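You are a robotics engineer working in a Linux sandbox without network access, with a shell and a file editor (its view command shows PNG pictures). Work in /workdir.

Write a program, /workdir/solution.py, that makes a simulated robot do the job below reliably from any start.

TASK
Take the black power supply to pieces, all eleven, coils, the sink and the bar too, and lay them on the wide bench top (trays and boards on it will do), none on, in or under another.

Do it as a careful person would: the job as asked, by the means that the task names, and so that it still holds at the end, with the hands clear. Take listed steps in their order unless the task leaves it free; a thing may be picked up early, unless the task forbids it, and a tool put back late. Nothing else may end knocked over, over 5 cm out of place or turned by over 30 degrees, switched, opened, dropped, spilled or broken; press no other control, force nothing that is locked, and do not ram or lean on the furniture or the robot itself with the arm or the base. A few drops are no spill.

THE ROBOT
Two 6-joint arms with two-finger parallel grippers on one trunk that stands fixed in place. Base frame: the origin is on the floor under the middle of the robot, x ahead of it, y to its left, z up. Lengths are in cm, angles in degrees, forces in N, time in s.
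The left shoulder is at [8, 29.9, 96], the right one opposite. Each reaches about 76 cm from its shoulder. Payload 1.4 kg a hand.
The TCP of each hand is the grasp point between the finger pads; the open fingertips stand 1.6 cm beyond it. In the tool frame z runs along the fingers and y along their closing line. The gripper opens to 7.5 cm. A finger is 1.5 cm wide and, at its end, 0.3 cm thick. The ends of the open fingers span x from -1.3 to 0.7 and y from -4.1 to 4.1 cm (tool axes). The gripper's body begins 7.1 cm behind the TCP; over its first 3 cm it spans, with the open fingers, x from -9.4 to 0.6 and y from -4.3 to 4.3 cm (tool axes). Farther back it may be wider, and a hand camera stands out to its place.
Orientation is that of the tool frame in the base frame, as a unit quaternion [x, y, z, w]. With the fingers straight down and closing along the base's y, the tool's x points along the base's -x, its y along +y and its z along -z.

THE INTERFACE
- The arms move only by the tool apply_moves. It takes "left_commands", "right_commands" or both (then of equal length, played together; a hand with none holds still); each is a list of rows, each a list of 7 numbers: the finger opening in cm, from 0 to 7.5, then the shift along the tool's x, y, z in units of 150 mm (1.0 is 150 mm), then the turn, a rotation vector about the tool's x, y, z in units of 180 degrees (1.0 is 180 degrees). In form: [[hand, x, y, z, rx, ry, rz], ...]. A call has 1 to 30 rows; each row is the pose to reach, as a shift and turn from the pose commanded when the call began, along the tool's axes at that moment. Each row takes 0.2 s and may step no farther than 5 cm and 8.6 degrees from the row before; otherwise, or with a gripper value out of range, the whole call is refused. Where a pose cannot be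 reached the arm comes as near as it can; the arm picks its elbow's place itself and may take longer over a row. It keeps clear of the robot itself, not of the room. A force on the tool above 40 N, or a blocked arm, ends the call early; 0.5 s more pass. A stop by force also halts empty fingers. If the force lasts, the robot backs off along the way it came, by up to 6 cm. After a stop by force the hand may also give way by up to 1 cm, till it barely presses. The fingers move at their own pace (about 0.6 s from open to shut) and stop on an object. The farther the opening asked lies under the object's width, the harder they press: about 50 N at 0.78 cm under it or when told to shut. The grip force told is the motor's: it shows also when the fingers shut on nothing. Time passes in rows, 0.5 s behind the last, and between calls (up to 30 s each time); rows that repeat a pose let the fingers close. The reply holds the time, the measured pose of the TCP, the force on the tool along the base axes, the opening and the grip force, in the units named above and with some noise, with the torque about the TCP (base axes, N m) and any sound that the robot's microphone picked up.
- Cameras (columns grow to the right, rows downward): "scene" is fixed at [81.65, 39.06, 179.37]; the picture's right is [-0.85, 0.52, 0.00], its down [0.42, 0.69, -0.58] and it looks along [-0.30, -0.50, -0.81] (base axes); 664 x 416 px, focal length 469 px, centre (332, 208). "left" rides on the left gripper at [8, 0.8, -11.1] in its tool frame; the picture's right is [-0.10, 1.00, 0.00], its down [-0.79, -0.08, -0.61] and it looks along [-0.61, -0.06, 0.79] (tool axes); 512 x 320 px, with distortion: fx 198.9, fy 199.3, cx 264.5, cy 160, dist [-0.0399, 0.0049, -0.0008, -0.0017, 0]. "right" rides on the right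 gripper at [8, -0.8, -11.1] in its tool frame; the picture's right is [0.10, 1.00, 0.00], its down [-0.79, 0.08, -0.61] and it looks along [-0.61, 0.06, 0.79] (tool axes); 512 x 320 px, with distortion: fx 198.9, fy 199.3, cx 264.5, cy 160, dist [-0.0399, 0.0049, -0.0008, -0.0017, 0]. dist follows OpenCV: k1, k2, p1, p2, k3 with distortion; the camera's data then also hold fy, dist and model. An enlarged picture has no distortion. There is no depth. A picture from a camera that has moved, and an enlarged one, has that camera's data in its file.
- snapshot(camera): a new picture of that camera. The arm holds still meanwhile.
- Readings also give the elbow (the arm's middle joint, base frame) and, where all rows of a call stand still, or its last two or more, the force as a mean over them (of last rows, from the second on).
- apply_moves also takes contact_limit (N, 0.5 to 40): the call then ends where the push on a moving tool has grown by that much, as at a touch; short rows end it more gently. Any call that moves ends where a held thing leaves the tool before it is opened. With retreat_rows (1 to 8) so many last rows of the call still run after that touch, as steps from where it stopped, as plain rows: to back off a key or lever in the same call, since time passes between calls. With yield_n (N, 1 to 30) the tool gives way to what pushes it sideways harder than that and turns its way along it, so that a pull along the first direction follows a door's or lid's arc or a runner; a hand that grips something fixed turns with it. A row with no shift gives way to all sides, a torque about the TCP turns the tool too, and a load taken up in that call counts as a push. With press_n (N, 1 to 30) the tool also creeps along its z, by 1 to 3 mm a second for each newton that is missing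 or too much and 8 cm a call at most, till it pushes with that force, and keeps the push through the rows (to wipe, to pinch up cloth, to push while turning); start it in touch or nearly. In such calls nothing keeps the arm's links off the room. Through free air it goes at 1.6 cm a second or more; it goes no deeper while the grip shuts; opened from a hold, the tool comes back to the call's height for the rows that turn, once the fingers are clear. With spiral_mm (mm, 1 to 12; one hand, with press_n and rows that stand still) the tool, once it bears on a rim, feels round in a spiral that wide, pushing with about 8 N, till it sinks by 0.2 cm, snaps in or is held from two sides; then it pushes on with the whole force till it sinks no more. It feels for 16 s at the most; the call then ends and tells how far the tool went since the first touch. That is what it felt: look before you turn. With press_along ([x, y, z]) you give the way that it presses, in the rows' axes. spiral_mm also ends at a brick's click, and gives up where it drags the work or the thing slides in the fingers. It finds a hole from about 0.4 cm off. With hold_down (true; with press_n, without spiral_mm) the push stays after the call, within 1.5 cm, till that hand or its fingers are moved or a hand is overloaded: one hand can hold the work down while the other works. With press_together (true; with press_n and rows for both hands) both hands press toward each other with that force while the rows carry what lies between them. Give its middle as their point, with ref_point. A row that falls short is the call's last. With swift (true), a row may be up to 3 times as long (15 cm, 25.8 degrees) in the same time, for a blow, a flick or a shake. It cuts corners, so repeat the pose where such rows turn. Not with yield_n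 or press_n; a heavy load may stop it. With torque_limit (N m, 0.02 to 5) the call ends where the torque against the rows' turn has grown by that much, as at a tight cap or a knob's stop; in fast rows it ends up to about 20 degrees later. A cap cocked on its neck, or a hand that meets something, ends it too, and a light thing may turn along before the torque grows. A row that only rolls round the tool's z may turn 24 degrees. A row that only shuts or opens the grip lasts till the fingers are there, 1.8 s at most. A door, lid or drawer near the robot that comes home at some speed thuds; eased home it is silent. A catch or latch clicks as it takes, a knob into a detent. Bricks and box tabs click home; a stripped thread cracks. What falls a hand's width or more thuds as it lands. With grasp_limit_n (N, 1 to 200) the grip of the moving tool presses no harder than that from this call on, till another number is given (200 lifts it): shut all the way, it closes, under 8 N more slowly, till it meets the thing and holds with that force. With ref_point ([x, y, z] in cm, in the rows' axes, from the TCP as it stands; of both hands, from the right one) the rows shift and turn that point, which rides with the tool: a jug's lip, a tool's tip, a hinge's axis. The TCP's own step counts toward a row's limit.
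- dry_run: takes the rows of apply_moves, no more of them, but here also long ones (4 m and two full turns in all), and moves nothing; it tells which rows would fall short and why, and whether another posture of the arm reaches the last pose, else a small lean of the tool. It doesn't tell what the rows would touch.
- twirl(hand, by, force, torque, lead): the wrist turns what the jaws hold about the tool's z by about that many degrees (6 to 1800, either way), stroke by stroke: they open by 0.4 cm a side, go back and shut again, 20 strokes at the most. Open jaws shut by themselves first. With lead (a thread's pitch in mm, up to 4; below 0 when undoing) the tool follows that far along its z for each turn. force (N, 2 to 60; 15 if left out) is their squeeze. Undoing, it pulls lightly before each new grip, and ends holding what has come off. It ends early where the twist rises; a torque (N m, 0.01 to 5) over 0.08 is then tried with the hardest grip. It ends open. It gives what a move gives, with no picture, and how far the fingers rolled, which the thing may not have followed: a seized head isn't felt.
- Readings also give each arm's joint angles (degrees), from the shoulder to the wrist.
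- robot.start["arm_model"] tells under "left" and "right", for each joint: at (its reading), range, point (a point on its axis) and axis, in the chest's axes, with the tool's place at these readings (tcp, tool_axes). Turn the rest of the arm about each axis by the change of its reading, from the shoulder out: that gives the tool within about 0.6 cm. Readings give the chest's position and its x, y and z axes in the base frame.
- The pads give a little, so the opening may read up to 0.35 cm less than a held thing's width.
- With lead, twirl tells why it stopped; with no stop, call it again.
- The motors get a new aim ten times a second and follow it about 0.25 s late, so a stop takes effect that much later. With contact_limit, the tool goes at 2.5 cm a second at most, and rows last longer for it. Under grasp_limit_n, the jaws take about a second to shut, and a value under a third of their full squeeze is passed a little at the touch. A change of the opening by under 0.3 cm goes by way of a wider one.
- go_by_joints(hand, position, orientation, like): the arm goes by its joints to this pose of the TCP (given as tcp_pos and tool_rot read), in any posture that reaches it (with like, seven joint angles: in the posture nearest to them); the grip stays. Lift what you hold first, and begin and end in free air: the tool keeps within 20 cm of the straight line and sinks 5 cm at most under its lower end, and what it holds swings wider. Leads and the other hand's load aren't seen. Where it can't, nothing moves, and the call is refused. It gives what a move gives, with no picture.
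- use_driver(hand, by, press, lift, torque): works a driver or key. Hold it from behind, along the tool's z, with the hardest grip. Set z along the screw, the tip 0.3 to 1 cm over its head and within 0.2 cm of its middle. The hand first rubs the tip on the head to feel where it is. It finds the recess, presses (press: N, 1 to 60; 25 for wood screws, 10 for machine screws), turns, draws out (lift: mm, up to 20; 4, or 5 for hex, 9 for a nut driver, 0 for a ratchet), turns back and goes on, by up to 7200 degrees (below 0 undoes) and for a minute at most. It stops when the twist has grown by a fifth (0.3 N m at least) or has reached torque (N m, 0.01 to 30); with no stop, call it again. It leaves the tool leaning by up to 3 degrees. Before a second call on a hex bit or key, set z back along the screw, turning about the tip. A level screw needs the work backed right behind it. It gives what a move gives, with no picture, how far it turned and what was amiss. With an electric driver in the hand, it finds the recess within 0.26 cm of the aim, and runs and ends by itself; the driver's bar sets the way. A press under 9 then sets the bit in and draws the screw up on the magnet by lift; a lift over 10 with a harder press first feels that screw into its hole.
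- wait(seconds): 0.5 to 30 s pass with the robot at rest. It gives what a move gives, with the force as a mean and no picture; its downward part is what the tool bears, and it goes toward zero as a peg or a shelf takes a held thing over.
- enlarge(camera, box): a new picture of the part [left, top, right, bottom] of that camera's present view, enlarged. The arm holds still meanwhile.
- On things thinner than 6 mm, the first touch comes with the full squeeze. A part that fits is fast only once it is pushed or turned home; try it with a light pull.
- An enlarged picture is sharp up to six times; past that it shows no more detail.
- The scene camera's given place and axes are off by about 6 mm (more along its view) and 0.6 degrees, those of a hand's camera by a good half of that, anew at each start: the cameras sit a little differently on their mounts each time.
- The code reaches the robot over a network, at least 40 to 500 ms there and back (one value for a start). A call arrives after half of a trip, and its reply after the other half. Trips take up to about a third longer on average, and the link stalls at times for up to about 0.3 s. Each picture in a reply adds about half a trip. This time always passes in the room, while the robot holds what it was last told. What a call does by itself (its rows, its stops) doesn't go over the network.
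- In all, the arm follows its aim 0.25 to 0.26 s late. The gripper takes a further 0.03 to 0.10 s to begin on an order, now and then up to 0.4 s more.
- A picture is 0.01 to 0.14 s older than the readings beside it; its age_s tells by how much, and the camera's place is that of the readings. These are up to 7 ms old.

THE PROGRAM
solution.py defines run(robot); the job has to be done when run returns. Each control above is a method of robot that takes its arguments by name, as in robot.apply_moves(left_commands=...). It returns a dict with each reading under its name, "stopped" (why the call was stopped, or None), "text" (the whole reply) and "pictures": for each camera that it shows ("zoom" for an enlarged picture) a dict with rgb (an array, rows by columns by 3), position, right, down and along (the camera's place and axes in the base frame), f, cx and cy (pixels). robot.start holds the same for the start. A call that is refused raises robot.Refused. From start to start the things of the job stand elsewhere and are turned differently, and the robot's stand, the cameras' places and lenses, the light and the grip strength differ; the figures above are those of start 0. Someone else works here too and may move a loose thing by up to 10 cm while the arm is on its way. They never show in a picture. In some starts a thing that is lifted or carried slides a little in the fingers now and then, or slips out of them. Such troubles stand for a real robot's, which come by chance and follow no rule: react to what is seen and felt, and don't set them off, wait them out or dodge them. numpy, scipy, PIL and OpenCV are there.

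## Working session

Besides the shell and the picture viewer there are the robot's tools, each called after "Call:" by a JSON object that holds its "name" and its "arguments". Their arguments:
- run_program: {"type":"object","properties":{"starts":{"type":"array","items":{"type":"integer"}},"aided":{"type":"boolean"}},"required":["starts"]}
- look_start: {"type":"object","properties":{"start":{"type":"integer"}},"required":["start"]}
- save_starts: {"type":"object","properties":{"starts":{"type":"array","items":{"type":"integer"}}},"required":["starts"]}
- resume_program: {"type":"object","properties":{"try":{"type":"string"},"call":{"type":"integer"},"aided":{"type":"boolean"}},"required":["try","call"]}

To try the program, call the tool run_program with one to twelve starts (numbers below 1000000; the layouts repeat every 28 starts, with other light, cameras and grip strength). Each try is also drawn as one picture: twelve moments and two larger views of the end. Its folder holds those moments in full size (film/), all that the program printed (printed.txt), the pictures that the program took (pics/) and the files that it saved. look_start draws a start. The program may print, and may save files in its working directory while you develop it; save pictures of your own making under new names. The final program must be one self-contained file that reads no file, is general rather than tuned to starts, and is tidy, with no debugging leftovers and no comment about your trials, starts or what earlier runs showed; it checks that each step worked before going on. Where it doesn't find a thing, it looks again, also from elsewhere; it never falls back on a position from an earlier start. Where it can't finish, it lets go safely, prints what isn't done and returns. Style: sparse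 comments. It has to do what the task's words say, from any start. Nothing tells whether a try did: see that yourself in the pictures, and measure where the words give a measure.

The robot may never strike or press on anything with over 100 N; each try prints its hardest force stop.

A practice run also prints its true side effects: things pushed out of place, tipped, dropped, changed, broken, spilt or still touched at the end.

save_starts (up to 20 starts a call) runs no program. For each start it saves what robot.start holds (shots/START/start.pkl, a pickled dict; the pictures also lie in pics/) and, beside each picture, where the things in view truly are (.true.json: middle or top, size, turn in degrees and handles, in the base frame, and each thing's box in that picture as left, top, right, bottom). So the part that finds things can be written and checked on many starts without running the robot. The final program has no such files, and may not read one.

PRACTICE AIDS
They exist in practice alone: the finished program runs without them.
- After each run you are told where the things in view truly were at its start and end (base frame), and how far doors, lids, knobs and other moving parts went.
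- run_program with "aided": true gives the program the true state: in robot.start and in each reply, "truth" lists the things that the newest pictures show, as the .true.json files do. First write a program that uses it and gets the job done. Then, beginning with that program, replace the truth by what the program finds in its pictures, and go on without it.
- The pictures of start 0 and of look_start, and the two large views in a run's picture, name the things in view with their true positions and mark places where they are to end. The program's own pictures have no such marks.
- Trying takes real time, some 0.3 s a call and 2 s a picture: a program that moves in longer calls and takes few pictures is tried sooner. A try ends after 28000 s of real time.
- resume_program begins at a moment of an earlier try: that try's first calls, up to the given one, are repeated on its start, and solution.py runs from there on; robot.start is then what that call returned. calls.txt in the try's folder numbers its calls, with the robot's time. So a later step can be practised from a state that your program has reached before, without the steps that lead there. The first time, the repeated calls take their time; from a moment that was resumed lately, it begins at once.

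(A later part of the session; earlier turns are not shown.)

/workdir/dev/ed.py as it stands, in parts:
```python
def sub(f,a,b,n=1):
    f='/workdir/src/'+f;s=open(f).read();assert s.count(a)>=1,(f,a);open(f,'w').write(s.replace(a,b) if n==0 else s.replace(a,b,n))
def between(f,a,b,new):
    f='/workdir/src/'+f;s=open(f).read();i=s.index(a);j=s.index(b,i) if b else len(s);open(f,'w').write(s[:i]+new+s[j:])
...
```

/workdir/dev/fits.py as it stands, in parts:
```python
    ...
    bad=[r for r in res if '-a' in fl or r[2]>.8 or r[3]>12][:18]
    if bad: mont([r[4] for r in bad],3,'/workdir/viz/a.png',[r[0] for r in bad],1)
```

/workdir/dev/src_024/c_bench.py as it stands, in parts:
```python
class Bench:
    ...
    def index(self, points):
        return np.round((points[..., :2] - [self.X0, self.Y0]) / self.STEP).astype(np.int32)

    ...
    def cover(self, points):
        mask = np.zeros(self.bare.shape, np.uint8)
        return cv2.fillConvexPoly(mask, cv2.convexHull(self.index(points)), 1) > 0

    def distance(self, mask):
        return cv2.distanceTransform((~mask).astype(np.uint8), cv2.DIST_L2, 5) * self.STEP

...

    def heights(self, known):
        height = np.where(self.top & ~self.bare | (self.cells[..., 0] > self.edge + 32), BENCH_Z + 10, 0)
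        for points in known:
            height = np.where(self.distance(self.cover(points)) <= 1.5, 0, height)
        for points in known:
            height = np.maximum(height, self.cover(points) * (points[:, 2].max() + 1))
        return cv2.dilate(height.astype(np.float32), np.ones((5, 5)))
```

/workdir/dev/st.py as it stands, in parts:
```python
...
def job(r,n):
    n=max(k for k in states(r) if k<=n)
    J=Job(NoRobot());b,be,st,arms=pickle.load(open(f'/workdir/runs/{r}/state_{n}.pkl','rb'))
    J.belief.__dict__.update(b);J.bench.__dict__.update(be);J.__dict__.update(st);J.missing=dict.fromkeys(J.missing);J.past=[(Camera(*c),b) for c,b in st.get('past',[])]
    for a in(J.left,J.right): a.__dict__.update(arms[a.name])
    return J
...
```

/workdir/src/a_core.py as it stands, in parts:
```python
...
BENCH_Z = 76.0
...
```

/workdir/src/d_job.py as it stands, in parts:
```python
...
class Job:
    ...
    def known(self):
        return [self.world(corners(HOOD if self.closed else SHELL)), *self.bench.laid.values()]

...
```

```bash
cd /workdir && sed -n 470,940p src/d_job.py
```

```text
        return max(plans)[1:]

    def unscrew(self, name):
        arm, head = self.left, np.r_[SCREWS[name], 9.45]
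        self.arrange()
        self.survey(arm, self.work_pose[1] + 28)
        lean, first, last = self.plan_strokes(self.world(head))
        middle = (first + last) / 2
        note('strokes', lean, first, last)  # DEV
        self.descend(arm, *self.hover(arm, (head, middle - self.belief.x[44], lean), 3.2))

        def poses(a, b):
            axis = self.world(head) + min(self.turned[name], 1200) / 360 * 0.08 * UP
            return [(axis - R[:, 2], R) for R in hand(np.linspace(a, b, int(abs(b - a) / 20) + 2)[1:], lean)]

        arm.move(poses(middle, first), turn=25, swift=True)
        give = 0.05
        while self.turned[name] < 2400:
            arm.settle(*poses(first, first)[0], 0.15)
            self.close_on(arm, 1.2, 0.35)
            if arm.move(poses(first, last), turn=25, swift=True):
                raise Trouble("the screw jams")
            self.turned[name] += last - first
            if self.turned[name] > SCREW_HOLDS:
                (p, R), aim = arm.pose(), arm.aim()
                arm.shift(1.1 * UP, step=0.5)
                rise = arm.pose()[0][2] - p[2]
                note('rise', self.turned[name], rise)  # DEV
                if rise > give + 0.27:
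                    arm.shift(0.9 * UP, step=0.5)
                    note('rise more', arm.pose()[0][2] - p[2] - rise)  # DEV
                    if arm.pose()[0][2] - p[2] > rise + 0.4:
                        break
                give = min(give, rise)
                arm.move([aim], step=0.5)
            arm.grip(3.2)
            arm.move(poses(last, first), turn=25, swift=True)
        else:
            raise Trouble("the screw does not come out")
        arm.load, load = name, self.world(head * [1, 1, 0] + corners((-0.9, 0.9, -0.9, 0.9, 8.1, 10.3)))
        self.lift(arm, p, R, load - 1.5 * UP, [2.5 * UP])
        self.lay(arm, p, R, load)
        self.confirm(arm, name)

    def lift_hood(self):
        self.park(self.left)
        for swing in (-25, 25, 0):
            self.look(self.right, swing)
        for y in (-22, -42):
            self.survey(self.right, y)
        arm, grip = self.choose_grip([self.right, self.left], TAB, (0, 90, 180, 270), range(10, 71, 5),
                                     [(0, k * UP) for k in (0, 5, 11.5)])
        note('hood', arm.name, grip)  # DEV
        if arm is self.left:
            self.park(self.right)
        self.look(arm)
        width = 3.15 if grip[1] % 180 else 0.25
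        p, R = self.hover(arm, grip, width + 2.4)
        self.descend(arm, p, R)
        self.close_on(arm, width, 0.2 + width / 10)
        arm.load, load, (p, R) = "hood", self.seat("hood"), arm.pose()
        self.belief.loosen_supply(0.5, 2)
        for height in (2, 4.5, 7.5, 10, 10.4):
            stop = arm.approach(p + height * UP, R, step=0.7, hold=1)
            note('hood up', arm.pose()[0] - p, to_rv(arm.pose()[1] @ R.T), arm.get('ft_force'), arm.width)  # DEV
            self.check_hold(arm, width, stop)
        if arm.pose()[0][2] < p[2] + 9:
            raise Trouble("the hood does not come off")
        self.lay(arm, p, R, load)
        self.confirm(arm, "hood")
        self.park(arm)

    def pull(self, arm, name):
        start, slack, width = arm.pose(), arm.lag(), arm.width
        for rise in (2.8, 1.2, 1.2, 1.2, 1.2, 1.2):
            stop = arm.shift(rise * UP, step=0.3, hold=1)
            note('pull', arm.lag() - slack, arm.pose()[0][2] - start[0][2], arm.get('ft_force'), arm.width)  # DEV
            risen = arm.pose()[0][2] > start[0][2] + 1.2
            if "pop" in arm.reply["text"] or risen and arm.lag() - slack < 1.2 and arm.width > width - 0.5:
                self.loose.add(name)
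            if name in self.loose:
                arm.load = name
            if stop and "right hand" in stop:
                self.holding = "near"
            self.check_hold(arm, width, stop)
            if risen and name in self.loose:
                return
        arm.move([start], step=0.5)
        raise Trouble("it does not come loose")

    def take_out(self, name):
        arm, (tip, turn, leans, opening, width) = self.left, GRIPS[name]
        where = ON_FLOOR if name == "board" else ON_BOARD
        if self.holding != where:
            self.release()
            self.arrange()
            self.memorize(SIDES[:2])
            self.hold_down(where)
        else:
            self.memorize(SIDES[:1])
        self.survey(arm, self.work_pose[1] + 28)
        self.look(arm, 20)
        _, grip = self.choose_grip([arm], tip, [turn], leans, [(0, 0 * UP), (0, 3 * UP)])
        p, R = self.hover(arm, grip, opening)
        self.descend(arm, p, R)
        if name == "bar":
            arm.grip(0)
            if arm.width > width + 0.45:
                arm.grip(opening)
                arm.shift(0.4 * UP)
        self.close_on(arm, width)
        p, R = arm.pose()
        load = self.world(corners(bounds(PIECES[name])))
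        self.pull(arm, name)
        self.belief.loosen_supply(0.3, 1)
        if name == "board":
            self.release()
        self.lift(arm, p, R, load, WAYS_OUT.get(name, [(0, 0, 0)]) @ self.belief.supply[0].T)
        self.lay(arm, p, R, load)
        if name != "coils":
            self.confirm(arm, name)

    def locate(self, arm, box, shape, reach, turns, step=0.2):
        """Where the shape, expected in the box, is seen from where the hand is."""
        cam = arm.photo(box, 10 + 8 * reach)
        axes, middle = box_axes(box)[0], np.r_[box.mean(0)[:2], box[:, 2].min()]
        R = rz(np.degrees(np.arctan2(axes[0, 1], axes[0, 0])))
        score, seen = match_shape(cam.into(R, middle), shape, reach, turns, step)
        R = cam.R.T @ seen.R
        found = (corners(bounds(shape.boxes)) - seen.c) @ R.T + cam.c
        note('locate %.2f' % score, found.mean(0) - box.mean(0), to_rv(R)[2]); keep(arm, cam.pic, 'locate', seen=(seen.R, seen.c), shape=shape.__dict__)  # DEV
        return score, found

    def plan_pick(self, arm, hull, parts, obstacles, spare=0.05):
        """The best grip on a loose thing: merit, the hand's pose, the way out, width and opening; or None."""
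        obstacles = [box for box in obstacles if box_distance(hull.mean(0), [box]) < 18]
        clutter = self.bench.heights([box * [1, 1, 0] for box in self.known() + [hull]])
        grips = grips_on(hull, parts)
        ps, Rs, widths, openings, merits = grips
        tips = lattice((-0.7, 0.6, 2), (-1, 1, 2), (0, TIP[2], 2)) * np.c_[np.ones(len(ps)), openings / 2, np.ones(len(ps))][:, None]
        points = ps[:, None] + tips @ tr(Rs)
        rooms = np.minimum(box_distance(points, obstacles + parts), points[..., 2] - BENCH_Z).min(1)
        ps, Rs, widths, openings, merits, rooms = (v[rooms > spare] for v in (*grips, rooms))
        if not len(ps):
            return None
        margins = np.minimum(arm.margin(ps, Rs), arm.margin(ps + 3 * UP, Rs))
        merits = merits + np.where(margins > 5 * spare, 0.2 * np.minimum(margins, 12), -np.inf)
        for p, R in self.tried:
            merits -= 3 * ((norm(ps - p) < 1.5) & (norm(to_rv(Rs @ R.T)) < 25))
        hopes, best = merits - 7 * np.exp(-np.minimum(rooms, 0.7) / 0.3), (-np.inf,)
        for i in np.argsort(-hopes)[:1500]:
            if hopes[i] <= best[0] + 0.1:
                break
            p, R = ps[i], Rs[i]
            shut, wide = (p + hand_points(w, 0.8) @ R.T for w in (max(widths[i] - 0.3, 0), openings[i]))
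            for up in (unit(UP - R[:, 1] * R[2, 1]), -R[:, 2]):
                path = np.vstack([np.outer((0, 0.8, 1.6, 2.4), up), 3 * up + np.outer((0, 1, 2, 4), UP)])[:, None]
                room = min(clearance(wide + path, obstacles + parts), clearance(shut + path[::2], obstacles))
                merit = merits[i] - 7 * np.exp(-min(room, 0.7) / 0.3)
                if room > spare and merit > best[0] and ((wide + path)[..., 2] > self.bench.at(clutter, wide + path)).all():
                    best = merit, p, R, up, widths[i], openings[i]
        return best if len(best) > 1 else None

    def plan_parting(self, pair, spare=0.05):
        """The best grip on one coil of the pair, that coil's box and the other's; or None."""
        others = [box for name, box in self.bench.laid.items() if name != "coils"] + self.known()[:1]
        plans = [(self.plan_pick(self.left, a, [a], others + [b], spare), a, b) for a, b in itertools.permutations(halves(pair))]
        return max((plan for plan in plans if plan[0]), key=lambda plan: plan[0][0], default=None)

    def part_coils(self):
        arm, pair = self.left, self.bench.laid["coils"]
        shape = Shape(np.array(PIECES["coils"]) - [4.3, 4.3, -3.6, -3.6, 1.4, 1.4],
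                      [e for x in (-1.25, 1.25) for e in outline(x - 0.62, x + 0.62, -1.15, 1.15, 3.7)])
        if norm(arm.pose()[0] - pair.mean(0)) > 15:
            arm.travel(*arm.viewpoint(pair.mean(0), 24), 7.5)
        for _ in range(4):
            score, pair = self.locate(arm, pair, shape, 2, range(-12, 13, 4))
            plan = self.plan_parting(pair)
            if score < 0.3 or plan is None:
                self.astray = dict.fromkeys(("coils", "second coil"), self.bench.laid.pop("coils").mean(0))
                raise Trouble("the coils do not stand as they were put")
            (_, p, R, up, width, opening), taken, left = plan
            if norm(arm.pose()[0] - p - 4 * UP) < 2.5 and abs(to_rv(R @ arm.pose()[1].T)[2]) < 20:
                break
            top = p + (FREE_AIR - lowest(p, R)) * UP
            arm.travel(top, arm.leaned(top, R), opening)
            arm.move([(p + 4 * UP, arm.leaned(p + 4 * UP, R))])
        arm.grip(opening)
        self.descend(arm, p, R, up)
        self.close_on(arm, width)
        arm.load, self.bench.laid["coils"], (p, R) = "second coil", left, arm.pose()
        self.lift(arm, p, R, taken + 1.5 * UP, [3 * UP], 1.2)
        self.lay(arm, p, R, taken)
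        self.confirm(arm, "second coil")
        self.confirm(arm, "coils")

    # Pieces that went astray

    def seek(self, arm, name, centre, reach, others):
        """Looks at the place from three sides: how sure it is that the piece is there, and its box."""
        body, cams = BODIES[name], []
        half, beside = reach + body.size.max() / 3, name != "hood" and self.in_supply(centre, 6)
        for swing, tilt in SIDES:
            arm.travel(*arm.viewpoint(centre, 21 + half, swing * arm.sign, tilt), 7.5)
            tied = beside and self.sight(arm)
            cams.append((arm.photo(centre + corners((-half, half, -half, half, -2, 3))).into(*self.belief.supply), tied))
        cams, play = [self.from_supply(cam) for cam, _ in cams], 0.35 if all(tied for _, tied in cams) else 1
        score, box = search_hood(cams, centre) if name == "hood" else (0, None)
        if score < 0.52:
            views = [self.view(cam, name, others) for cam in cams]
            if name == "coils" and "second coil" in self.astray and not others:
                score, box = search_coils(views, self.solids(), centre, reach, play)
            else:
                score, box = search(body, views, self.solids() + others, centre, reach, play)
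        note('seek', name, arm.name, centre, reach, '%.2f' % score, box.mean(0), box_axes(box)[0][:, 2]); [keep(arm, c.pic, 'seek', boxes=body.parts_in(box), args=(name, c.R, c.c, self.solids() + others, centre, reach), play=play) for c in cams]  # DEV
        return score, box

    def find(self, arm, name, others):
        """Seeks the piece from where it was last known back to the supply, then all round; its box or None."""
        last = np.r_[self.astray[name][:2], BENCH_Z + 3]
        if name in self.spotted:
            score, box = self.seek(arm, name, self.astray[name], 4, others)
            if score > 2 * FOUND:
                return box
        home, guess = self.world(3 * UP), (FOUND / 3, None)
        line = np.linspace(home, last, int(norm(last - home) / 16 + 1.55))[::-1]
        for centres in (line, last + 18 * rz(np.arange(0, 360, 60))[..., 0]):
            found = []
            for centre in centres:
                centre[0] = np.clip(centre[0], max(self.bench.edge + 5, 32), self.bench.edge + 28)
                if norm(centre[:2] - [6, 30 * arm.sign]) < 70 and all(score < 1 for score, _ in found):
                    found.append(self.seek(arm, name, centre, 13, others))
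            for first, rough in sorted(found, key=lambda f: -f[0])[:2]:
                if first > FOUND / 2:
                    score, box = self.seek(arm, name, rough.mean(0), 4, others)
                    if score > FOUND:
                        return box
                    if self.in_supply(box.mean(0)) and norm((box - rough).mean(0)) < 2.5 and (first + score) / 2 > guess[0]:
                        guess = (first + score) / 2, box
            if guess[0] > 0.8 * FOUND:
                break
        return guess[1]

    def work_free(self, arm, box):
        """Raises what is held a little, to the side where it clears the tabs of the chassis."""
        (p, R), slack, width = arm.aim(), arm.lag(), arm.width
        points = self.local(BODIES[arm.load].rim @ box_axes(box)[0] + box.mean(0)) + np.outer(range(2, 9), UP)[:, None]
        walls = [corners(wall) for wall in CHASSIS]
        aside = max(lattice((0, 0, 1), (-2, 2, 9), (0, 0, 1)),
                    key=lambda by: min(box_distance(points + by, walls).min(), 0.5) - 0.1 * norm(by))
        aside = self.belief.supply[0] @ aside
        way = [(p + by, R) for by in (UP, 2 * UP + aside, 3.3 * UP + aside)]
        self.check_hold(arm, width, arm.move(way, step=0.6, hold=1))
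        note('free', aside, arm.lag() - slack, arm.get('ft_force'), arm.width)  # DEV
        if arm.lag() - slack > 2.4:
            arm.move([(p, R)], step=0.6)
            arm.load = None
            raise Trouble("it is stuck")
        return aside

    def come_over(self, arm, name, box, others, p, R):
        """Brings the hand above p; gives the shift of the piece's box as it is seen from there."""
        top, middle = p + max(max(FREE_AIR, box[:, 2].max() + 2) - lowest(p, R), 0) * UP, self.local(box.mean(0))
        arm.travel(top, arm.leaned(top, R), 7.5)
        if name == "hood":
            return 0
        if self.in_supply(box.mean(0), 3) and self.sight(arm, 3):
            return self.world(middle) - box.mean(0)
        return self.register(arm, name, box, others, 1)[1]

    def plan_push(self, arm, body, box, obstacles):
        """A level stroke of the shut fingers that shoves a thing toward bare bench: start, end, tool axes; or None."""
        field, parts, middle = Field(obstacles, box.mean(0), 20), body.parts_in(box), box.mean(0)
        clutter = self.bench.heights([b * [1, 1, 0] for b in self.known() + [box]])
        room, fingers = self.bench.room(self.known()), hand_points(0, 1)
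        inner, steps, best = body.inner @ box_axes(box)[0] + middle, np.arange(-7, 11, 0.5), (-np.inf,)
        for angle in self.belief.x[44] + np.arange(0, 360, 30):
            ahead, aside, _ = rz(angle).T
            moved = inner + np.outer(range(20), ahead)[:, None]
            need = np.argmax(np.r_[self.bench.at(room, moved).min(1) > 2, True])
            free = np.argmax(np.r_[self.bench.at(clutter, moved).max(1) > BENCH_Z + 5, True]) - 2
            jam = field.sunk(moved[:need + 1] + 0.3 * UP).max()
            if ahead[0] < -0.45 or free < 2:
                continue
            for turn, lean, offset, depth in lattice((0, 270, 4), (0, 45, 4), (-0.4, 0.4, 5), (-0.25, 0.3, 3)):
                R = hand(angle + turn, lean)
                line = middle + offset * body.size.max() * aside + depth * np.ptp(box[:, 2]) * UP + np.outer(steps, ahead) - R @ TIP
                points = line[:, None] + fingers @ R.T
                apart = box_distance(points, parts).min(1)
                start = np.argmax(apart < 0.45) - 1
                if apart.min() > -0.45 or start < 0:
                    continue
                down = points[start] + np.outer(range(8), UP)[:, None]
                spare = min(field.at(down).min(), box_distance(down, parts).min())
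                clear = (field.at(points) > 0.2) & (points[..., 2] > self.bench.at(clutter, points))
                length = min(np.argmin(np.r_[clear[start:].all(1), False]) / 2 - 1.5, need + 1, free, 11)
                p, end = line[start], line[start] + (length + 1) * ahead
                merit = (length - 1.3 * need - 25 * jam - 4 * abs(offset) - 2 * depth - 7 * np.exp(-spare / 0.3)
                         - 4 * sum(norm(p - q) < 2 for q, _ in self.tried))
                if (spare > 0.1 and length > 1 and merit > best[0]
                        and arm.margin(np.array([p, p + 3 * UP, end]), np.array([R] * 3)).min() > 2):
                    best = merit, p, end, R
        return best[1:] or None

    def push(self, arm, name, box, others):
        """Shoves a piece that gives no grip; False where that cannot be done either."""
        plan = self.plan_push(arm, BODIES[name], box, self.solids() + others)
        if plan is None:
            return False
        start, end, R = plan
        self.tried.append((start, R))
        note('push', name, self.local(start), self.local(end), self.belief.supply[0].T @ R[:, 2])  # DEV
        self.park(arm.other)
        shift = self.come_over(arm, name, box, others, start + 3 * UP, R)
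        arm.grip(0)
        self.descend(arm, start + shift, R)
        arm.approach(end + shift, R, step=0.5, contact_limit=14)
        there = arm.pose()[0]
        arm.approach(there + unit(start - end) * 0.7 + 0.3 * UP, R, step=0.7)
        self.astray[name] = box.mean(0) + there - start
        self.spotted.discard(name)
        self.failures[name] += 1
        self.belief.loosen_supply(2, 6)
        return True

    def pick_up(self, arm, name, box, others):
        """Takes up the piece in this box and lays it down; False where it cannot be got at."""
        plan = self.plan_pick(arm, box, BODIES[name].parts_in(box), self.solids() + others)
        if plan is None:
            return False
        _, p, R, up, width, opening = plan
        self.tried.append((p, R))
        note('pick', name, arm.name, '%.1f' % plan[0], 'pad', p + R @ PAD - box.mean(0), 'along', R[:, 2], 'close', R[:, 1], 'up', up, '%.1f %.1f' % (width, opening))  # DEV
        shift = self.come_over(arm, name, box, others, p + 3 * up, R)
        p, box = p + shift, box + shift
        arm.grip(opening + 0.8 * (name == "hood"))
        self.descend(arm, p, R, up)
        arm.grip(0)
        if not 0.45 * width < arm.width < opening - 0.2:
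            raise Trouble("the grip missed")
        arm.load, (p, R) = name, arm.pose()
        self.spotted.clear()
        if name == "hood":
            self.lift(arm, p, R, box - UP, [2 * up])
        else:
            swing = min(p[2] - norm(box - p).max() * np.clip(3.2 - np.trace(levelling(box, -R[:, 2])), 0, 1),
                        box[:, 2].min(), lowest(p, R) + 2)
            self.lift(arm, p, R, swing * UP[None], [self.work_free(arm, box)])
        self.bench.laid.update({"the other coil": others[0]} if others else {})
        try:
            self.lay(arm, p, R, box)
        finally:
            self.bench.laid.pop("the other coil", None)
        self.tried.clear()
        self.confirm(arm, name)
        return True

    def put_off(self, name):
        self.missing[name] = self.astray.pop(name)
        self.tried.clear()

    def recover(self):
        """Finds what is astray, and moves a piece of it that does not lie apart on the bench."""
        side = np.mean(list(self.astray.values()), 0)[1] - self.work_pose[1]
        seeker, boxes = self.left if side > -9 else self.right, {}
        self.park(seeker.other)
        for name in list(self.astray):
            box = self.find(seeker, name, list(boxes.values()))
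            if box is None or self.failures[name] > 7:
                self.put_off(name)
            else:
                boxes[name], self.astray[name] = box, box.mean(0)
                self.spotted.add(name)
        seats = [self.seat(name) for name in boxes]
        if all(box_distance(box, seats).max() < 0.7 and self.failures[name] < 3 for name, box in boxes.items()):
            self.astray.clear()
            self.spotted.clear()
            return
        for name, box in sorted(boxes.items(), key=lambda item: -item[1][:, 2].max()):
            others = [b for n, b in boxes.items() if n != name and n in self.astray]
            taken = self.known() + others + [self.world(corners(HOLDER_ROOM))] * ("board" in self.seated)
            if box[:, 2].min() < BENCH_Z + 0.8 and self.bench.room(taken)[self.bench.cover(box)].min() > 0.7:
                self.bench.laid[name] = upright(box)
                del self.astray[name]
                continue
            first = self.right if name == "hood" else seeker
            for arm in (first, first.other) if self.failures[name] not in (4, 6) or name == "hood" else ():
                if self.plan_pick(arm, box, BODIES[name].parts_in(box), self.solids() + others):
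                    self.park(arm.other)
                    if arm is not seeker:
                        box = self.seek(arm, name, box.mean(0), 4, others)[1]
                    if self.pick_up(arm, name, box, others):
                        return self.park(arm)
            if box[:, 2].min() < BENCH_Z + 0.5 and np.trace(levelling(box)) > 2.985 and not self.in_supply(box.mean(0)):
                self.bench.laid[name] = upright(box)
                del self.astray[name]
        for name in self.astray:
            if self.push(seeker, name, boxes[name], [b for n, b in boxes.items() if n != name and n in self.astray]):
                return self.park(seeker)
        self.park(seeker)
        if self.astray:
            raise Trouble("it cannot be got at")

    def step(self):
        name = self.todo[0]
        if self.work_pose is None:
            self.prepare()
        elif self.astray:
            self.release()
            self.recover()
        elif name in SCREWS:
            self.unscrew(name)
        elif name == "hood":
            self.lift_hood()
        elif name == "second coil":
            self.part_coils()
        else:
            self.take_out(name)

    def back_off(self):
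        """Puts down what a hand still holds, notes what may be astray, and takes both hands clear."""
        name = self.todo[0] if self.todo else None
        if self.turned.get(name, 0) > SCREW_HOLDS:
            self.astray.setdefault(name, self.seat(name).mean(0))
        for arm in (self.left, self.right):
            if arm is self.right and self.holding:
                self.release()
                continue
            if arm.load:
                pair = arm.load == "coils" and not self.astray
                self.astray.update(dict.fromkeys(("coils", "second coil") if pair else [arm.load], arm.pose()[0]))
            if arm.opening == 0 and arm.width > 0.1:
                arm.move([arm.pose()], step=0.6)
                if arm.load:
                    arm.shift(-min(lowest(*arm.pose()) - BENCH_Z, 14) * UP, step=0.5, contact_limit=6)
            arm.load = None
            if arm.opening == 0:
                arm.grip(arm.width + 1.4)
            self.park(arm)

    def work(self):
        while self.todo and max(self.failures.values()) < 10:
            name = next(iter(self.astray), self.todo[0])
            try:
                self.step()
            except (Trouble, self.left.robot.Refused) as trouble:
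                print(f"{name}: {trouble}")
                self.failures[name] += 1
                self.back_off()


def run(robot):
    job = Job(robot)
    try:
        job.work()
        if job.missing:
            job.astray, job.missing, job.failures = job.missing, {}, dict.fromkeys(STEPS, 0)
            job.work()
        job.back_off()
    except (Trouble, robot.Refused) as trouble:
        print("The hands could not be taken clear:", trouble)
    left = job.todo + list(job.missing)
    print("Not done: " + ", ".join(left) if left else "Done.")
```

```bash
cd /workdir && cat dev/build.sh dev/hooks2.py dev/ed.py dev/st.py dev/picks.py /tmp/t2.py dev/rec2.sh; ls runs | tail -20; df -h . | tail -1
```

```text
#!/bin/bash
# usage: build.sh ["python line"]  (development build)
cd /workdir; cat src/*.py dev/hooks2.py > solution.py; echo "$1" >> solution.py; python3 -c "import solution"


# ---- development hooks ----
import pickle, traceback
np.set_printoptions(precision=2, suppress=True, linewidth=220)
LOG = []; SPY = [None]
def note(*a): print('[%d %.0f]' % (SPY[0].n, SPY[0].t), *a)
def keep(a, pic, tag, **kw):
    LOG.append(dict(side=a.name, tag=tag, pic=pic, x=a.belief.x.copy(), P=a.belief.P.copy(), tip=a.tip_seen.copy(), cam=a.camera_pose(pic), n=SPY[0].n, truth=SPY[0].last, **kw))
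class Spy:
    def __init__(self, robot):
        self.r=robot;self.start=robot.start;self.Refused=robot.Refused;self.n=0;self.t=0;self.last=robot.start.get('truth')
    def __getattr__(self, k):
        f=getattr(self.r,k)
        def g(**kw):
            self.n+=1
            r=f(**kw);self.t=r.get('time',self.t);self.last=r.get('truth')
            if k not in('enlarge','snapshot'):
                for l in r['text'].split('\n'):
                    if l and not l.startswith(('left_', 'right_', 'time', 'chest', 'left joints', 'right joints','stops so far')): note('>>', l[:200])
            return r
        return g
_run=run;_step=Job.step;_back=Job.back_off
def snap(job,name):
    st={k:v for k,v in job.__dict__.items() if k not in('left','right')}
    st['past']=[((c.pic,c.R,c.c),b) for c,b in job.past]
    arms={a.name:{k:v for k,v in a.__dict__.items() if k not in('robot','belief','reply','other')} for a in(job.left,job.right)}
    pickle.dump((st['belief'].__dict__,st['bench'].__dict__,{k:v for k,v in st.items() if k not in('belief','bench')},arms),open('state_%d.pkl'%SPY[0].n,'wb'))
def step(self):
    name='prepare' if self.work_pose is None else 'recover' if self.astray else self.todo[0]
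    note('=====',name,self.belief.x[42:],list(self.astray) or '');snap(self,name)
    if name==STOP: raise KeyboardInterrupt
    try: _step(self)
    except Trouble as e:
        note('TROUBLE',e,[f.name+':%d'%f.lineno for f in traceback.extract_tb(e.__traceback__)[1:]],'w',self.left.width,self.right.width);snap(self,name)
        if HALT and any(h in str(e) for h in HALT): raise KeyboardInterrupt
        raise
Job.step=step
STOP=None;HALT=();RESUME=None
_init=Job.__init__
def init(self,robot):
    if RESUME: robot.start=robot.wait(seconds=.5)
    _init(self,robot)
    if RESUME:
        import glob,os
        f=RESUME
        if isinstance(f,list):
            w=np.r_[robot.start['left_tcp_pos'],robot.start['right_tcp_pos']]
            miss=lambda f:norm(np.r_[tuple(a['cmd'][0] for a in pickle.load(open(f[0],'rb'))[3].values())]-w)
            f,d=min(f,key=miss);DR.update(d);note('RESUME',f,d)
        b,be,st,arms=pickle.load(open(f,'rb'));st['missing']=dict(st['missing']);st.pop('tried',0)
        self.belief.__dict__.update(b);self.bench.__dict__.update(be);self.__dict__.update(st);self.past=[(Camera(*c),b) for c,b in st.get('past',[])]
        for a in(self.left,self.right): a.__dict__.update(arms[a.name])
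Job.__init__=init
def run(robot):
    SPY[0]=robot=Spy(robot)
    try: _run(robot)
    except KeyboardInterrupt: pass
    except Exception: print('Error',traceback.format_exc()[-900:])
    finally: pickle.dump(LOG, open('log.pkl', 'wb'))
    note('end');print(' '*2100)
WATCH=None
_play=Arm.play
def play(self,ps,Rs,opening=None,**o):
    if not(WATCH and self.opening==0 and opening is None and self.width>.1): return _play(self,ps,Rs,opening,**o)
    for i in range(0,len(ps),5):
        s=_play(self,ps[i:i+5],Rs[i:i+5],None,**o);r=self.reply;T=self.robot.snapshot(camera=self.name).get('truth');T=T.get('things',[]) if isinstance(T,dict) else T
        p,R=self.pose()
        note('w',self.width,p,[(np.array(t['centre'])-p,t['yaw'],t['tilt']) for t in T if WATCH in t['name']])
        if s: return s
Arm.play=play
DROPS={};DR={};JOB=[None]
_play2=Arm.play
def play2(self,ps,Rs,opening=None,**o):
    name=self.load
    if not(name in DR and self.opening==0 and opening is None and self.width>.1): return _play2(self,ps,Rs,opening,**o)
    L=np.cumsum(norm(np.diff(np.vstack([self.cmd[0],ps]),axis=0)))
    if L[-1]<DR[name]: DR[name]-=L[-1];return _play2(self,ps,Rs,opening,**o)
    k=int(np.argmax(L>=DR.pop(name)))+1
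    _play2(self,ps[:k],Rs[:k],None,**o);note('DROP',name,self.pose()[0]);self.grip(self.width+1.3,3);self.grip(0)
    return 'the held thing left the tool'
Arm.play=play2
_init2=Job.__init__
def init2(self,robot):
    T=robot.start.get('truth');T=T.get('things',[]) if isinstance(T,dict) else T or []
    _init2(self,robot);JOB[0]=self
    for t in T:
        if t['name']=='black supply hood': DR.update(DROPS.get(tuple(t['centre'][:2]),{}))
    DR.update(DROPS.get('all',{}))
Job.__init__=init2
_put=Job.put_off
def put(self,name):
    note('TROUBLE put off',name)
    if 'put off' in HALT: raise KeyboardInterrupt
    _put(self,name)
Job.put_off=put
def sub(f,a,b,n=1):
    f='/workdir/src/'+f;s=open(f).read();assert s.count(a)>=1,(f,a);open(f,'w').write(s.replace(a,b) if n==0 else s.replace(a,b,n))
def between(f,a,b,new):
    f='/workdir/src/'+f;s=open(f).read();i=s.index(a);j=s.index(b,i) if b else len(s);open(f,'w').write(s[:i]+new+s[j:])
A,B,C,D='a_core.py','b_vision.py','c_bench.py','d_job.py'
import sys,pickle,glob,re
sys.path[:0]=['/workdir','/workdir/dev']
from solution import *
import solution as S
class NoRobot:
    start=dict(left_tcp_pos=[30,30,99],right_tcp_pos=[30,-30,99],left_tool_rot=[0,1,0,0],right_tool_rot=[0,1,0,0])
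def states(r): return sorted(int(re.findall(r'(\d+)\.pkl',f)[0]) for f in glob.glob(f'/workdir/runs/{r}/state_*.pkl'))
def job(r,n):
    n=max(k for k in states(r) if k<=n)
    J=Job(NoRobot());b,be,st,arms=pickle.load(open(f'/workdir/runs/{r}/state_{n}.pkl','rb'))
    J.belief.__dict__.update(b);J.bench.__dict__.update(be);J.__dict__.update(st);J.missing=dict.fromkeys(J.missing);J.past=[(Camera(*c),b) for c,b in st.get('past',[])]
    for a in(J.left,J.right): a.__dict__.update(arms[a.name])
    return J
def log(r): return pickle.load(open(f'/workdir/runs/{r}/log.pkl','rb'))
def things_of(s):
    T=s['truth'];return T.get('things',[]) if isinstance(T,dict) else T or []
import sys,time,os;sys.path.insert(0,'/workdir/dev')
from st import *
# picks.py RUN:n ... : plan a pick on the box that the seek found
def box_of(name,parts):
    B=BODIES[name];ax=box_axes(parts[0])[0];return B.hull@ax+parts[0].mean(0)-B.parts[0].mean(0)@ax
def show(J,name,box,others=[]):
    for arm in (J.left,):
        t=time.time();pl=J.plan_pick(arm,box,BODIES[name].parts_in(box),J.solids()+others);T=J.belief.supply[0].T
        print(name,T@(box.mean(0)-J.belief.supply[1]),box_axes(box)[0][:,2],'%.1fs'%(time.time()-t),pl and ('%.1f'%pl[0],'pad',T@(pl[1]+pl[2]@PAD-box.mean(0)),'along',T@pl[2][:,2],'close',T@pl[2][:,1],'up',T@pl[3],'%.1f %.1f'%pl[4:]))
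        if '-p' in sys.argv:
            t=time.time();pl=J.plan_push(arm,BODIES[name],box,J.solids()+others);print('    push %.1fs'%(time.time()-t),pl and (J.local(pl[0]+pl[2]@TIP),J.local(pl[1]+pl[2]@TIP),T@pl[2][:,2],T@pl[2][:,1]))
if __name__=='__main__':
  for a in [a for a in sys.argv[1:] if a!='-p']:
    r,ns=a.split(':');d=log(r)
    for n in map(int,ns.split(',')):
        J=job(r,n-1);e=[e for e in d if e['n']==n and e['tag']=='seek'][0];J.belief.x=e['x'];name=e['args'][0]
        J.tried=[];box=box_of(name,e['boxes']);f='/tmp/views/%s_%d.pkl'%(r,n)
        if os.path.exists(f): box=search(BODIES[name],pickle.load(open(f,'rb')),J.solids(),*e['args'][4:6],.35)[1]
        show(J,name,box,e['args'][3][len(J.solids()):])
import sys;sys.path.insert(0,'/workdir/dev')
from picks import *
import inspect,textwrap
r,n=sys.argv[1],int(sys.argv[2]);J=job(r,n-1);e=[e for e in log(r) if e['n']==n and e['tag']=='seek'][0];J.belief.x=e['x'];J.tried=[];name=e['args'][0]
box=search(BODIES[name],pickle.load(open('/tmp/views/%s_%d.pkl'%(r,n),'rb')),J.solids(),*e['args'][4:6],.35)[1]
src=textwrap.dedent(inspect.getsource(Job.plan_push)).replace("        if ahead[0] <","        print(round(angle-self.belief.x[44]),need,free,'%.2f'%jam,best[0]);LOG.clear()\n        if ahead[0] <").replace("            if (spare > 0.1","            if abs(angle-self.belief.x[44]-180)<1 and spare>-0.05: print('   ',turn,lean,offset,depth,'%.2f %.1f %.1f'%(spare,length,merit),arm.margin(np.array([p, p + 3 * UP, end]), np.array([R] * 3)).min().round())\n            if (spare > 0.1")
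exec(src);plan_push(J,J.left,BODIES[name],box,J.solids())
#!/bin/bash
# rec2.sh RUN_startS [from] [to] [width]: terse story of drops and recoveries
cd /workdir; dev/seg.sh $1 ${2:-0} ${3:-99999} 400 | grep -E "TROUBLE|DROP|\] seek.* 4 -?[0-9.]+ \[|\] pick|>>|Error|short by|\] lay|register.* (-|0\.[0-4])[0-9.]* \[" | grep -vE "heard: (pop|thud)(, pop)?$" | sed -E "s/\['step:[0-9]+', //; s/; the commanded pose.*//; s/'//g; s/, approached as far as the arm can: row [0-9]+//; s/ \(1 is at the shoulder\)//; s/TROUBLE/!/; s/the force on the tool changed by as much as was asked/contact/; s/^\[([0-9]+) [0-9]+\]/\1/; s/ +/ /g; s/(seek [a-z ]+) \[[^]]*\] 4/\1/; s/([0-9]\.[0-9])[0-9]+([] ])/\1\2/g; s/ left//; s/(lay [a-z ]+).*/\1/; s/(DROP [a-z ]+).*/\1/; s/(short by \[[^]]*\]).*/\1/; s/ up \[[^]]*\]//; s/ [a-z_]+:[0-9]+.*w / w /; s/\[ /[/g; s/ \]/]/g;s/-0\.0?( |\])/0\1/g" | cut -c1-${4:-110} | tr '\n' '|'; echo
022_start18
022_start22
022_start26
022_start9
023_start14
023_start18
023_start2
023_start22
023_start5
023_start9
024_start14
024_start18
024_start2
024_start22
024_start5
024_start9
025_start1
025_start14
025_start22
025_start9
/dev/vda        252G   15G   68G  18% /
```

```bash
cd /workdir && cat > dev/map.py <<'EOF'
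import sys;sys.path.insert(0,'/workdir/dev')
from st import *
ims=[]
for a in sys.argv[1:]:
    r,n=a.split(':');J=job(r,int(n));b=J.bench
    im=np.zeros(b.bare.shape+(3,),np.uint8);im[b.top]=(90,90,200);im[b.seen&~b.bare]=(200,60,60);im[b.bare]=(230,230,230)
    im=cv2.resize(im,None,fx=3,fy=3,interpolation=cv2.INTER_NEAREST)
    for k in J.known(): cv2.polylines(im,[cv2.convexHull(b.index(k))*3],True,(0,160,0),1)
    im=im[:,:400].transpose(1,0,2)[::-1,::-1].copy();cv2.putText(im,a,(5,15),0,.5,(255,255,0));ims.append(im)
if len(ims)%2: ims.append(ims[0]*0)
cv2.imwrite('viz/a.png',np.vstack([np.hstack(ims[i:i+2]) for i in range(0,len(ims),2)])[...,::-1])
EOF
dev/build.sh "" && python3 dev/map.py 025_start22:249 025_start14:410 025_start9:602 025_start1:400
```

```text
(no output)
```

View /workdir/viz/a.png

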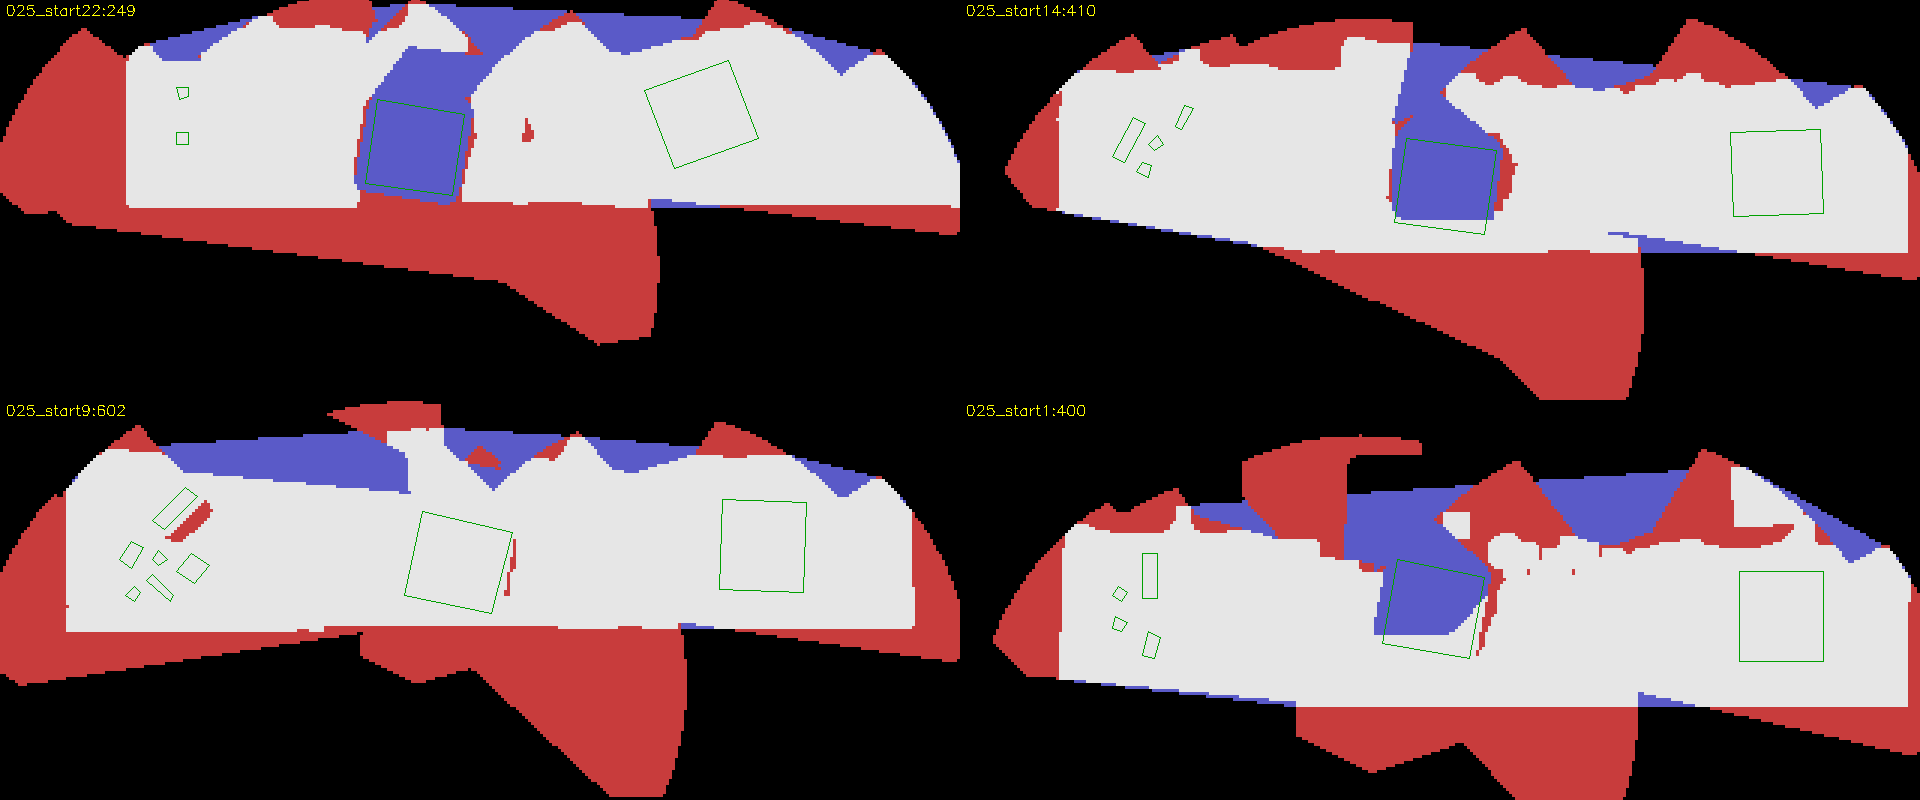

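```bash
cd /workdir && python3 - <<'EOF'
import sys;sys.path.insert(0,'dev')
from ed import *
between(C,"    def heights(self, known):",None,'''    def foreign(self, known, shadow):
        """The height to keep over all that is neither bare bench nor a known thing or its shadow."""
        other = self.top & ~self.bare | (self.cells[..., 0] > self.edge + 32)
        for points in known:
            other &= self.distance(self.cover(points)) > shadow
        return np.where(self.distance(other) <= 1, BENCH_Z + 10, 0)

    def heights(self, known):
        height = self.foreign(known, 1.5)
        for points in known:
            height = np.maximum(height, (self.distance(self.cover(points)) <= 1.2) * (points[:, 2].max() + 1))
        return height
''')
sub(D,"self.bench.heights([box * [1, 1, 0] for box in self.known() + [hull]])","self.bench.foreign(self.known() + [hull], 4)")
sub(D,"self.bench.heights([b * [1, 1, 0] for b in self.known() + [box]])","self.bench.foreign(self.known() + [box], 4)")
EOF
dev/build.sh "" && export OMP_NUM_THREADS=1 && ls /tmp/views | tr '\n' ' '; python3 /tmp/t2.py 025_start22 249 | head -60
```

```text
024_start14_454.pkl 024_start14_485.pkl 024_start18_309.pkl 024_start18_480.pkl 024_start22_383.pkl 024_start2_350.pkl 024_start2_368.pkl 024_start5_308.pkl 024_start9_251.pkl 025_start14_250.pkl 025_start14_410.pkl 025_start1_414.pkl 025_start1_495.pkl 025_start1_513.pkl 025_start1_629.pkl 025_start1_710.pkl 025_start22_1122.pkl 025_start22_1149.pkl 025_start22_249.pkl 025_start9_251.pkl 025_start9_411.pkl 025_start9_496.pkl 025_start9_514.pkl 025_start9_602.pkl 025_start9_943.pkl c_024_025 0 20 9 0.36 -inf
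30 20 17 0.30 -26.5516010249981
60 20 10 0.35 -23.53589693628196
90 20 9 0.25 -23.53589693628196
120 20 10 0.10 -23.53589693628196
150 12 18 0.01 -19.38913454617892
180 11 18 0.00 -6.851815752335158
    0.0 0.0 -0.4 0.3 0.27 11.0 -8.3 15.0
    0.0 0.0 -0.2 0.3 0.29 11.0 -7.4 15.0
    0.0 0.0 0.4 -0.25 -0.02 -1.5 -24.3 11.0
    90.0 0.0 -0.4 0.025000000000000022 -0.03 -1.5 -25.1 -44.0
    90.0 0.0 -0.4 0.3 0.52 11.0 -6.7 -60.0
    90.0 0.0 -0.2 0.3 0.52 11.0 -5.9 -60.0
    90.0 0.0 0.4 -0.25 0.26 5.0 -13.3 -50.0
    180.0 0.0 -0.4 0.025000000000000022 -0.00 -1.5 -24.5 2.0
    180.0 0.0 -0.4 0.3 0.73 11.0 -6.1 -6.0
    180.0 0.0 -0.2 0.3 0.31 11.0 -7.2 10.0
    180.0 0.0 0.4 -0.25 0.01 -1.5 -23.6 34.0
    270.0 0.0 -0.4 0.025000000000000022 0.44 4.5 -13.1 -36.0
    270.0 0.0 -0.4 0.3 0.52 11.0 -6.7 -39.0
    270.0 0.0 -0.2 0.3 0.52 11.0 -5.9 -27.0
    0.0 15.0 -0.4 0.3 0.69 11.0 -6.2 -1.0
    0.0 15.0 -0.2 0.3 0.22 11.0 -8.1 9.0
    0.0 15.0 0.4 -0.25 0.02 -1.5 -23.5 6.0
    90.0 15.0 -0.4 0.025000000000000022 0.41 4.5 -13.2 -52.0
    90.0 15.0 -0.4 0.3 0.51 11.0 -6.8 -60.0
    90.0 15.0 -0.2 0.3 0.49 11.0 -6.1 -60.0
    180.0 15.0 -0.4 0.3 0.53 11.0 -6.7 13.0
    180.0 15.0 -0.2 0.3 0.31 11.0 -7.2 23.0
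    180.0 15.0 0.4 -0.25 -0.00 -1.5 -24.0 42.0
    270.0 15.0 -0.4 0.025000000000000022 0.55 4.5 -12.6 28.0
    270.0 15.0 -0.4 0.3 0.49 11.0 -6.8 25.0
    270.0 15.0 -0.2 0.3 0.53 11.0 -5.9 33.0
    0.0 30.0 -0.4 0.3 0.75 11.0 -6.1 -32.0
    0.0 30.0 -0.2 0.3 0.22 11.0 -8.1 -14.0
    0.0 30.0 0.4 -0.25 0.05 -1.5 -22.8 -2.0
    90.0 30.0 -0.4 -0.25 -0.01 -1.5 -24.1 -68.0
    90.0 30.0 -0.4 0.025000000000000022 0.40 -1.5 -19.3 -70.0
    90.0 30.0 -0.4 0.3 0.49 11.0 -6.9 -73.0
    90.0 30.0 -0.2 0.3 0.45 11.0 -6.3 -60.0
    180.0 30.0 -0.4 0.3 0.60 11.0 -6.5 23.0
    180.0 30.0 -0.2 0.3 0.30 11.0 -7.3 24.0
    180.0 30.0 0.4 -0.25 -0.01 -1.5 -24.2 44.0
    270.0 30.0 -0.4 0.025000000000000022 0.15 -1.5 -21.7 55.0
    270.0 30.0 -0.4 0.3 0.46 11.0 -7.0 54.0
    270.0 30.0 -0.2 0.3 0.50 11.0 -6.0 59.0
    270.0 30.0 0.4 -0.25 0.00 -1.5 -23.8 61.0
    0.0 45.0 -0.4 0.3 0.84 11.0 -5.9 -54.0
    0.0 45.0 -0.2 0.3 0.12 -1.5 -21.8 -43.0
    90.0 45.0 -0.4 0.025000000000000022 0.37 -1.5 -19.5 -118.0
    90.0 45.0 -0.2 0.3 0.31 -1.5 -19.7 -107.0
    180.0 45.0 -0.4 0.3 0.51 11.0 -6.8 18.0
    180.0 45.0 -0.2 0.3 0.24 11.0 -7.9 17.0
    270.0 45.0 -0.4 0.3 0.64 11.0 -6.3 55.0
    270.0 45.0 -0.2 0.3 0.47 11.0 -6.2 51.0
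    270.0 45.0 0.4 -0.25 0.12 -1.5 -21.6 45.0
210 20 5 0.00 -5.897339404649156
240 20 3 0.01 -5.897339404649156
270 20 3 0.01 -5.897339404649156
300 20 18 0.04 -5.897339404649156
```

```bash
cd /workdir && dev/build.sh "HALT=('put off',)"
```

```text
(no output)
```

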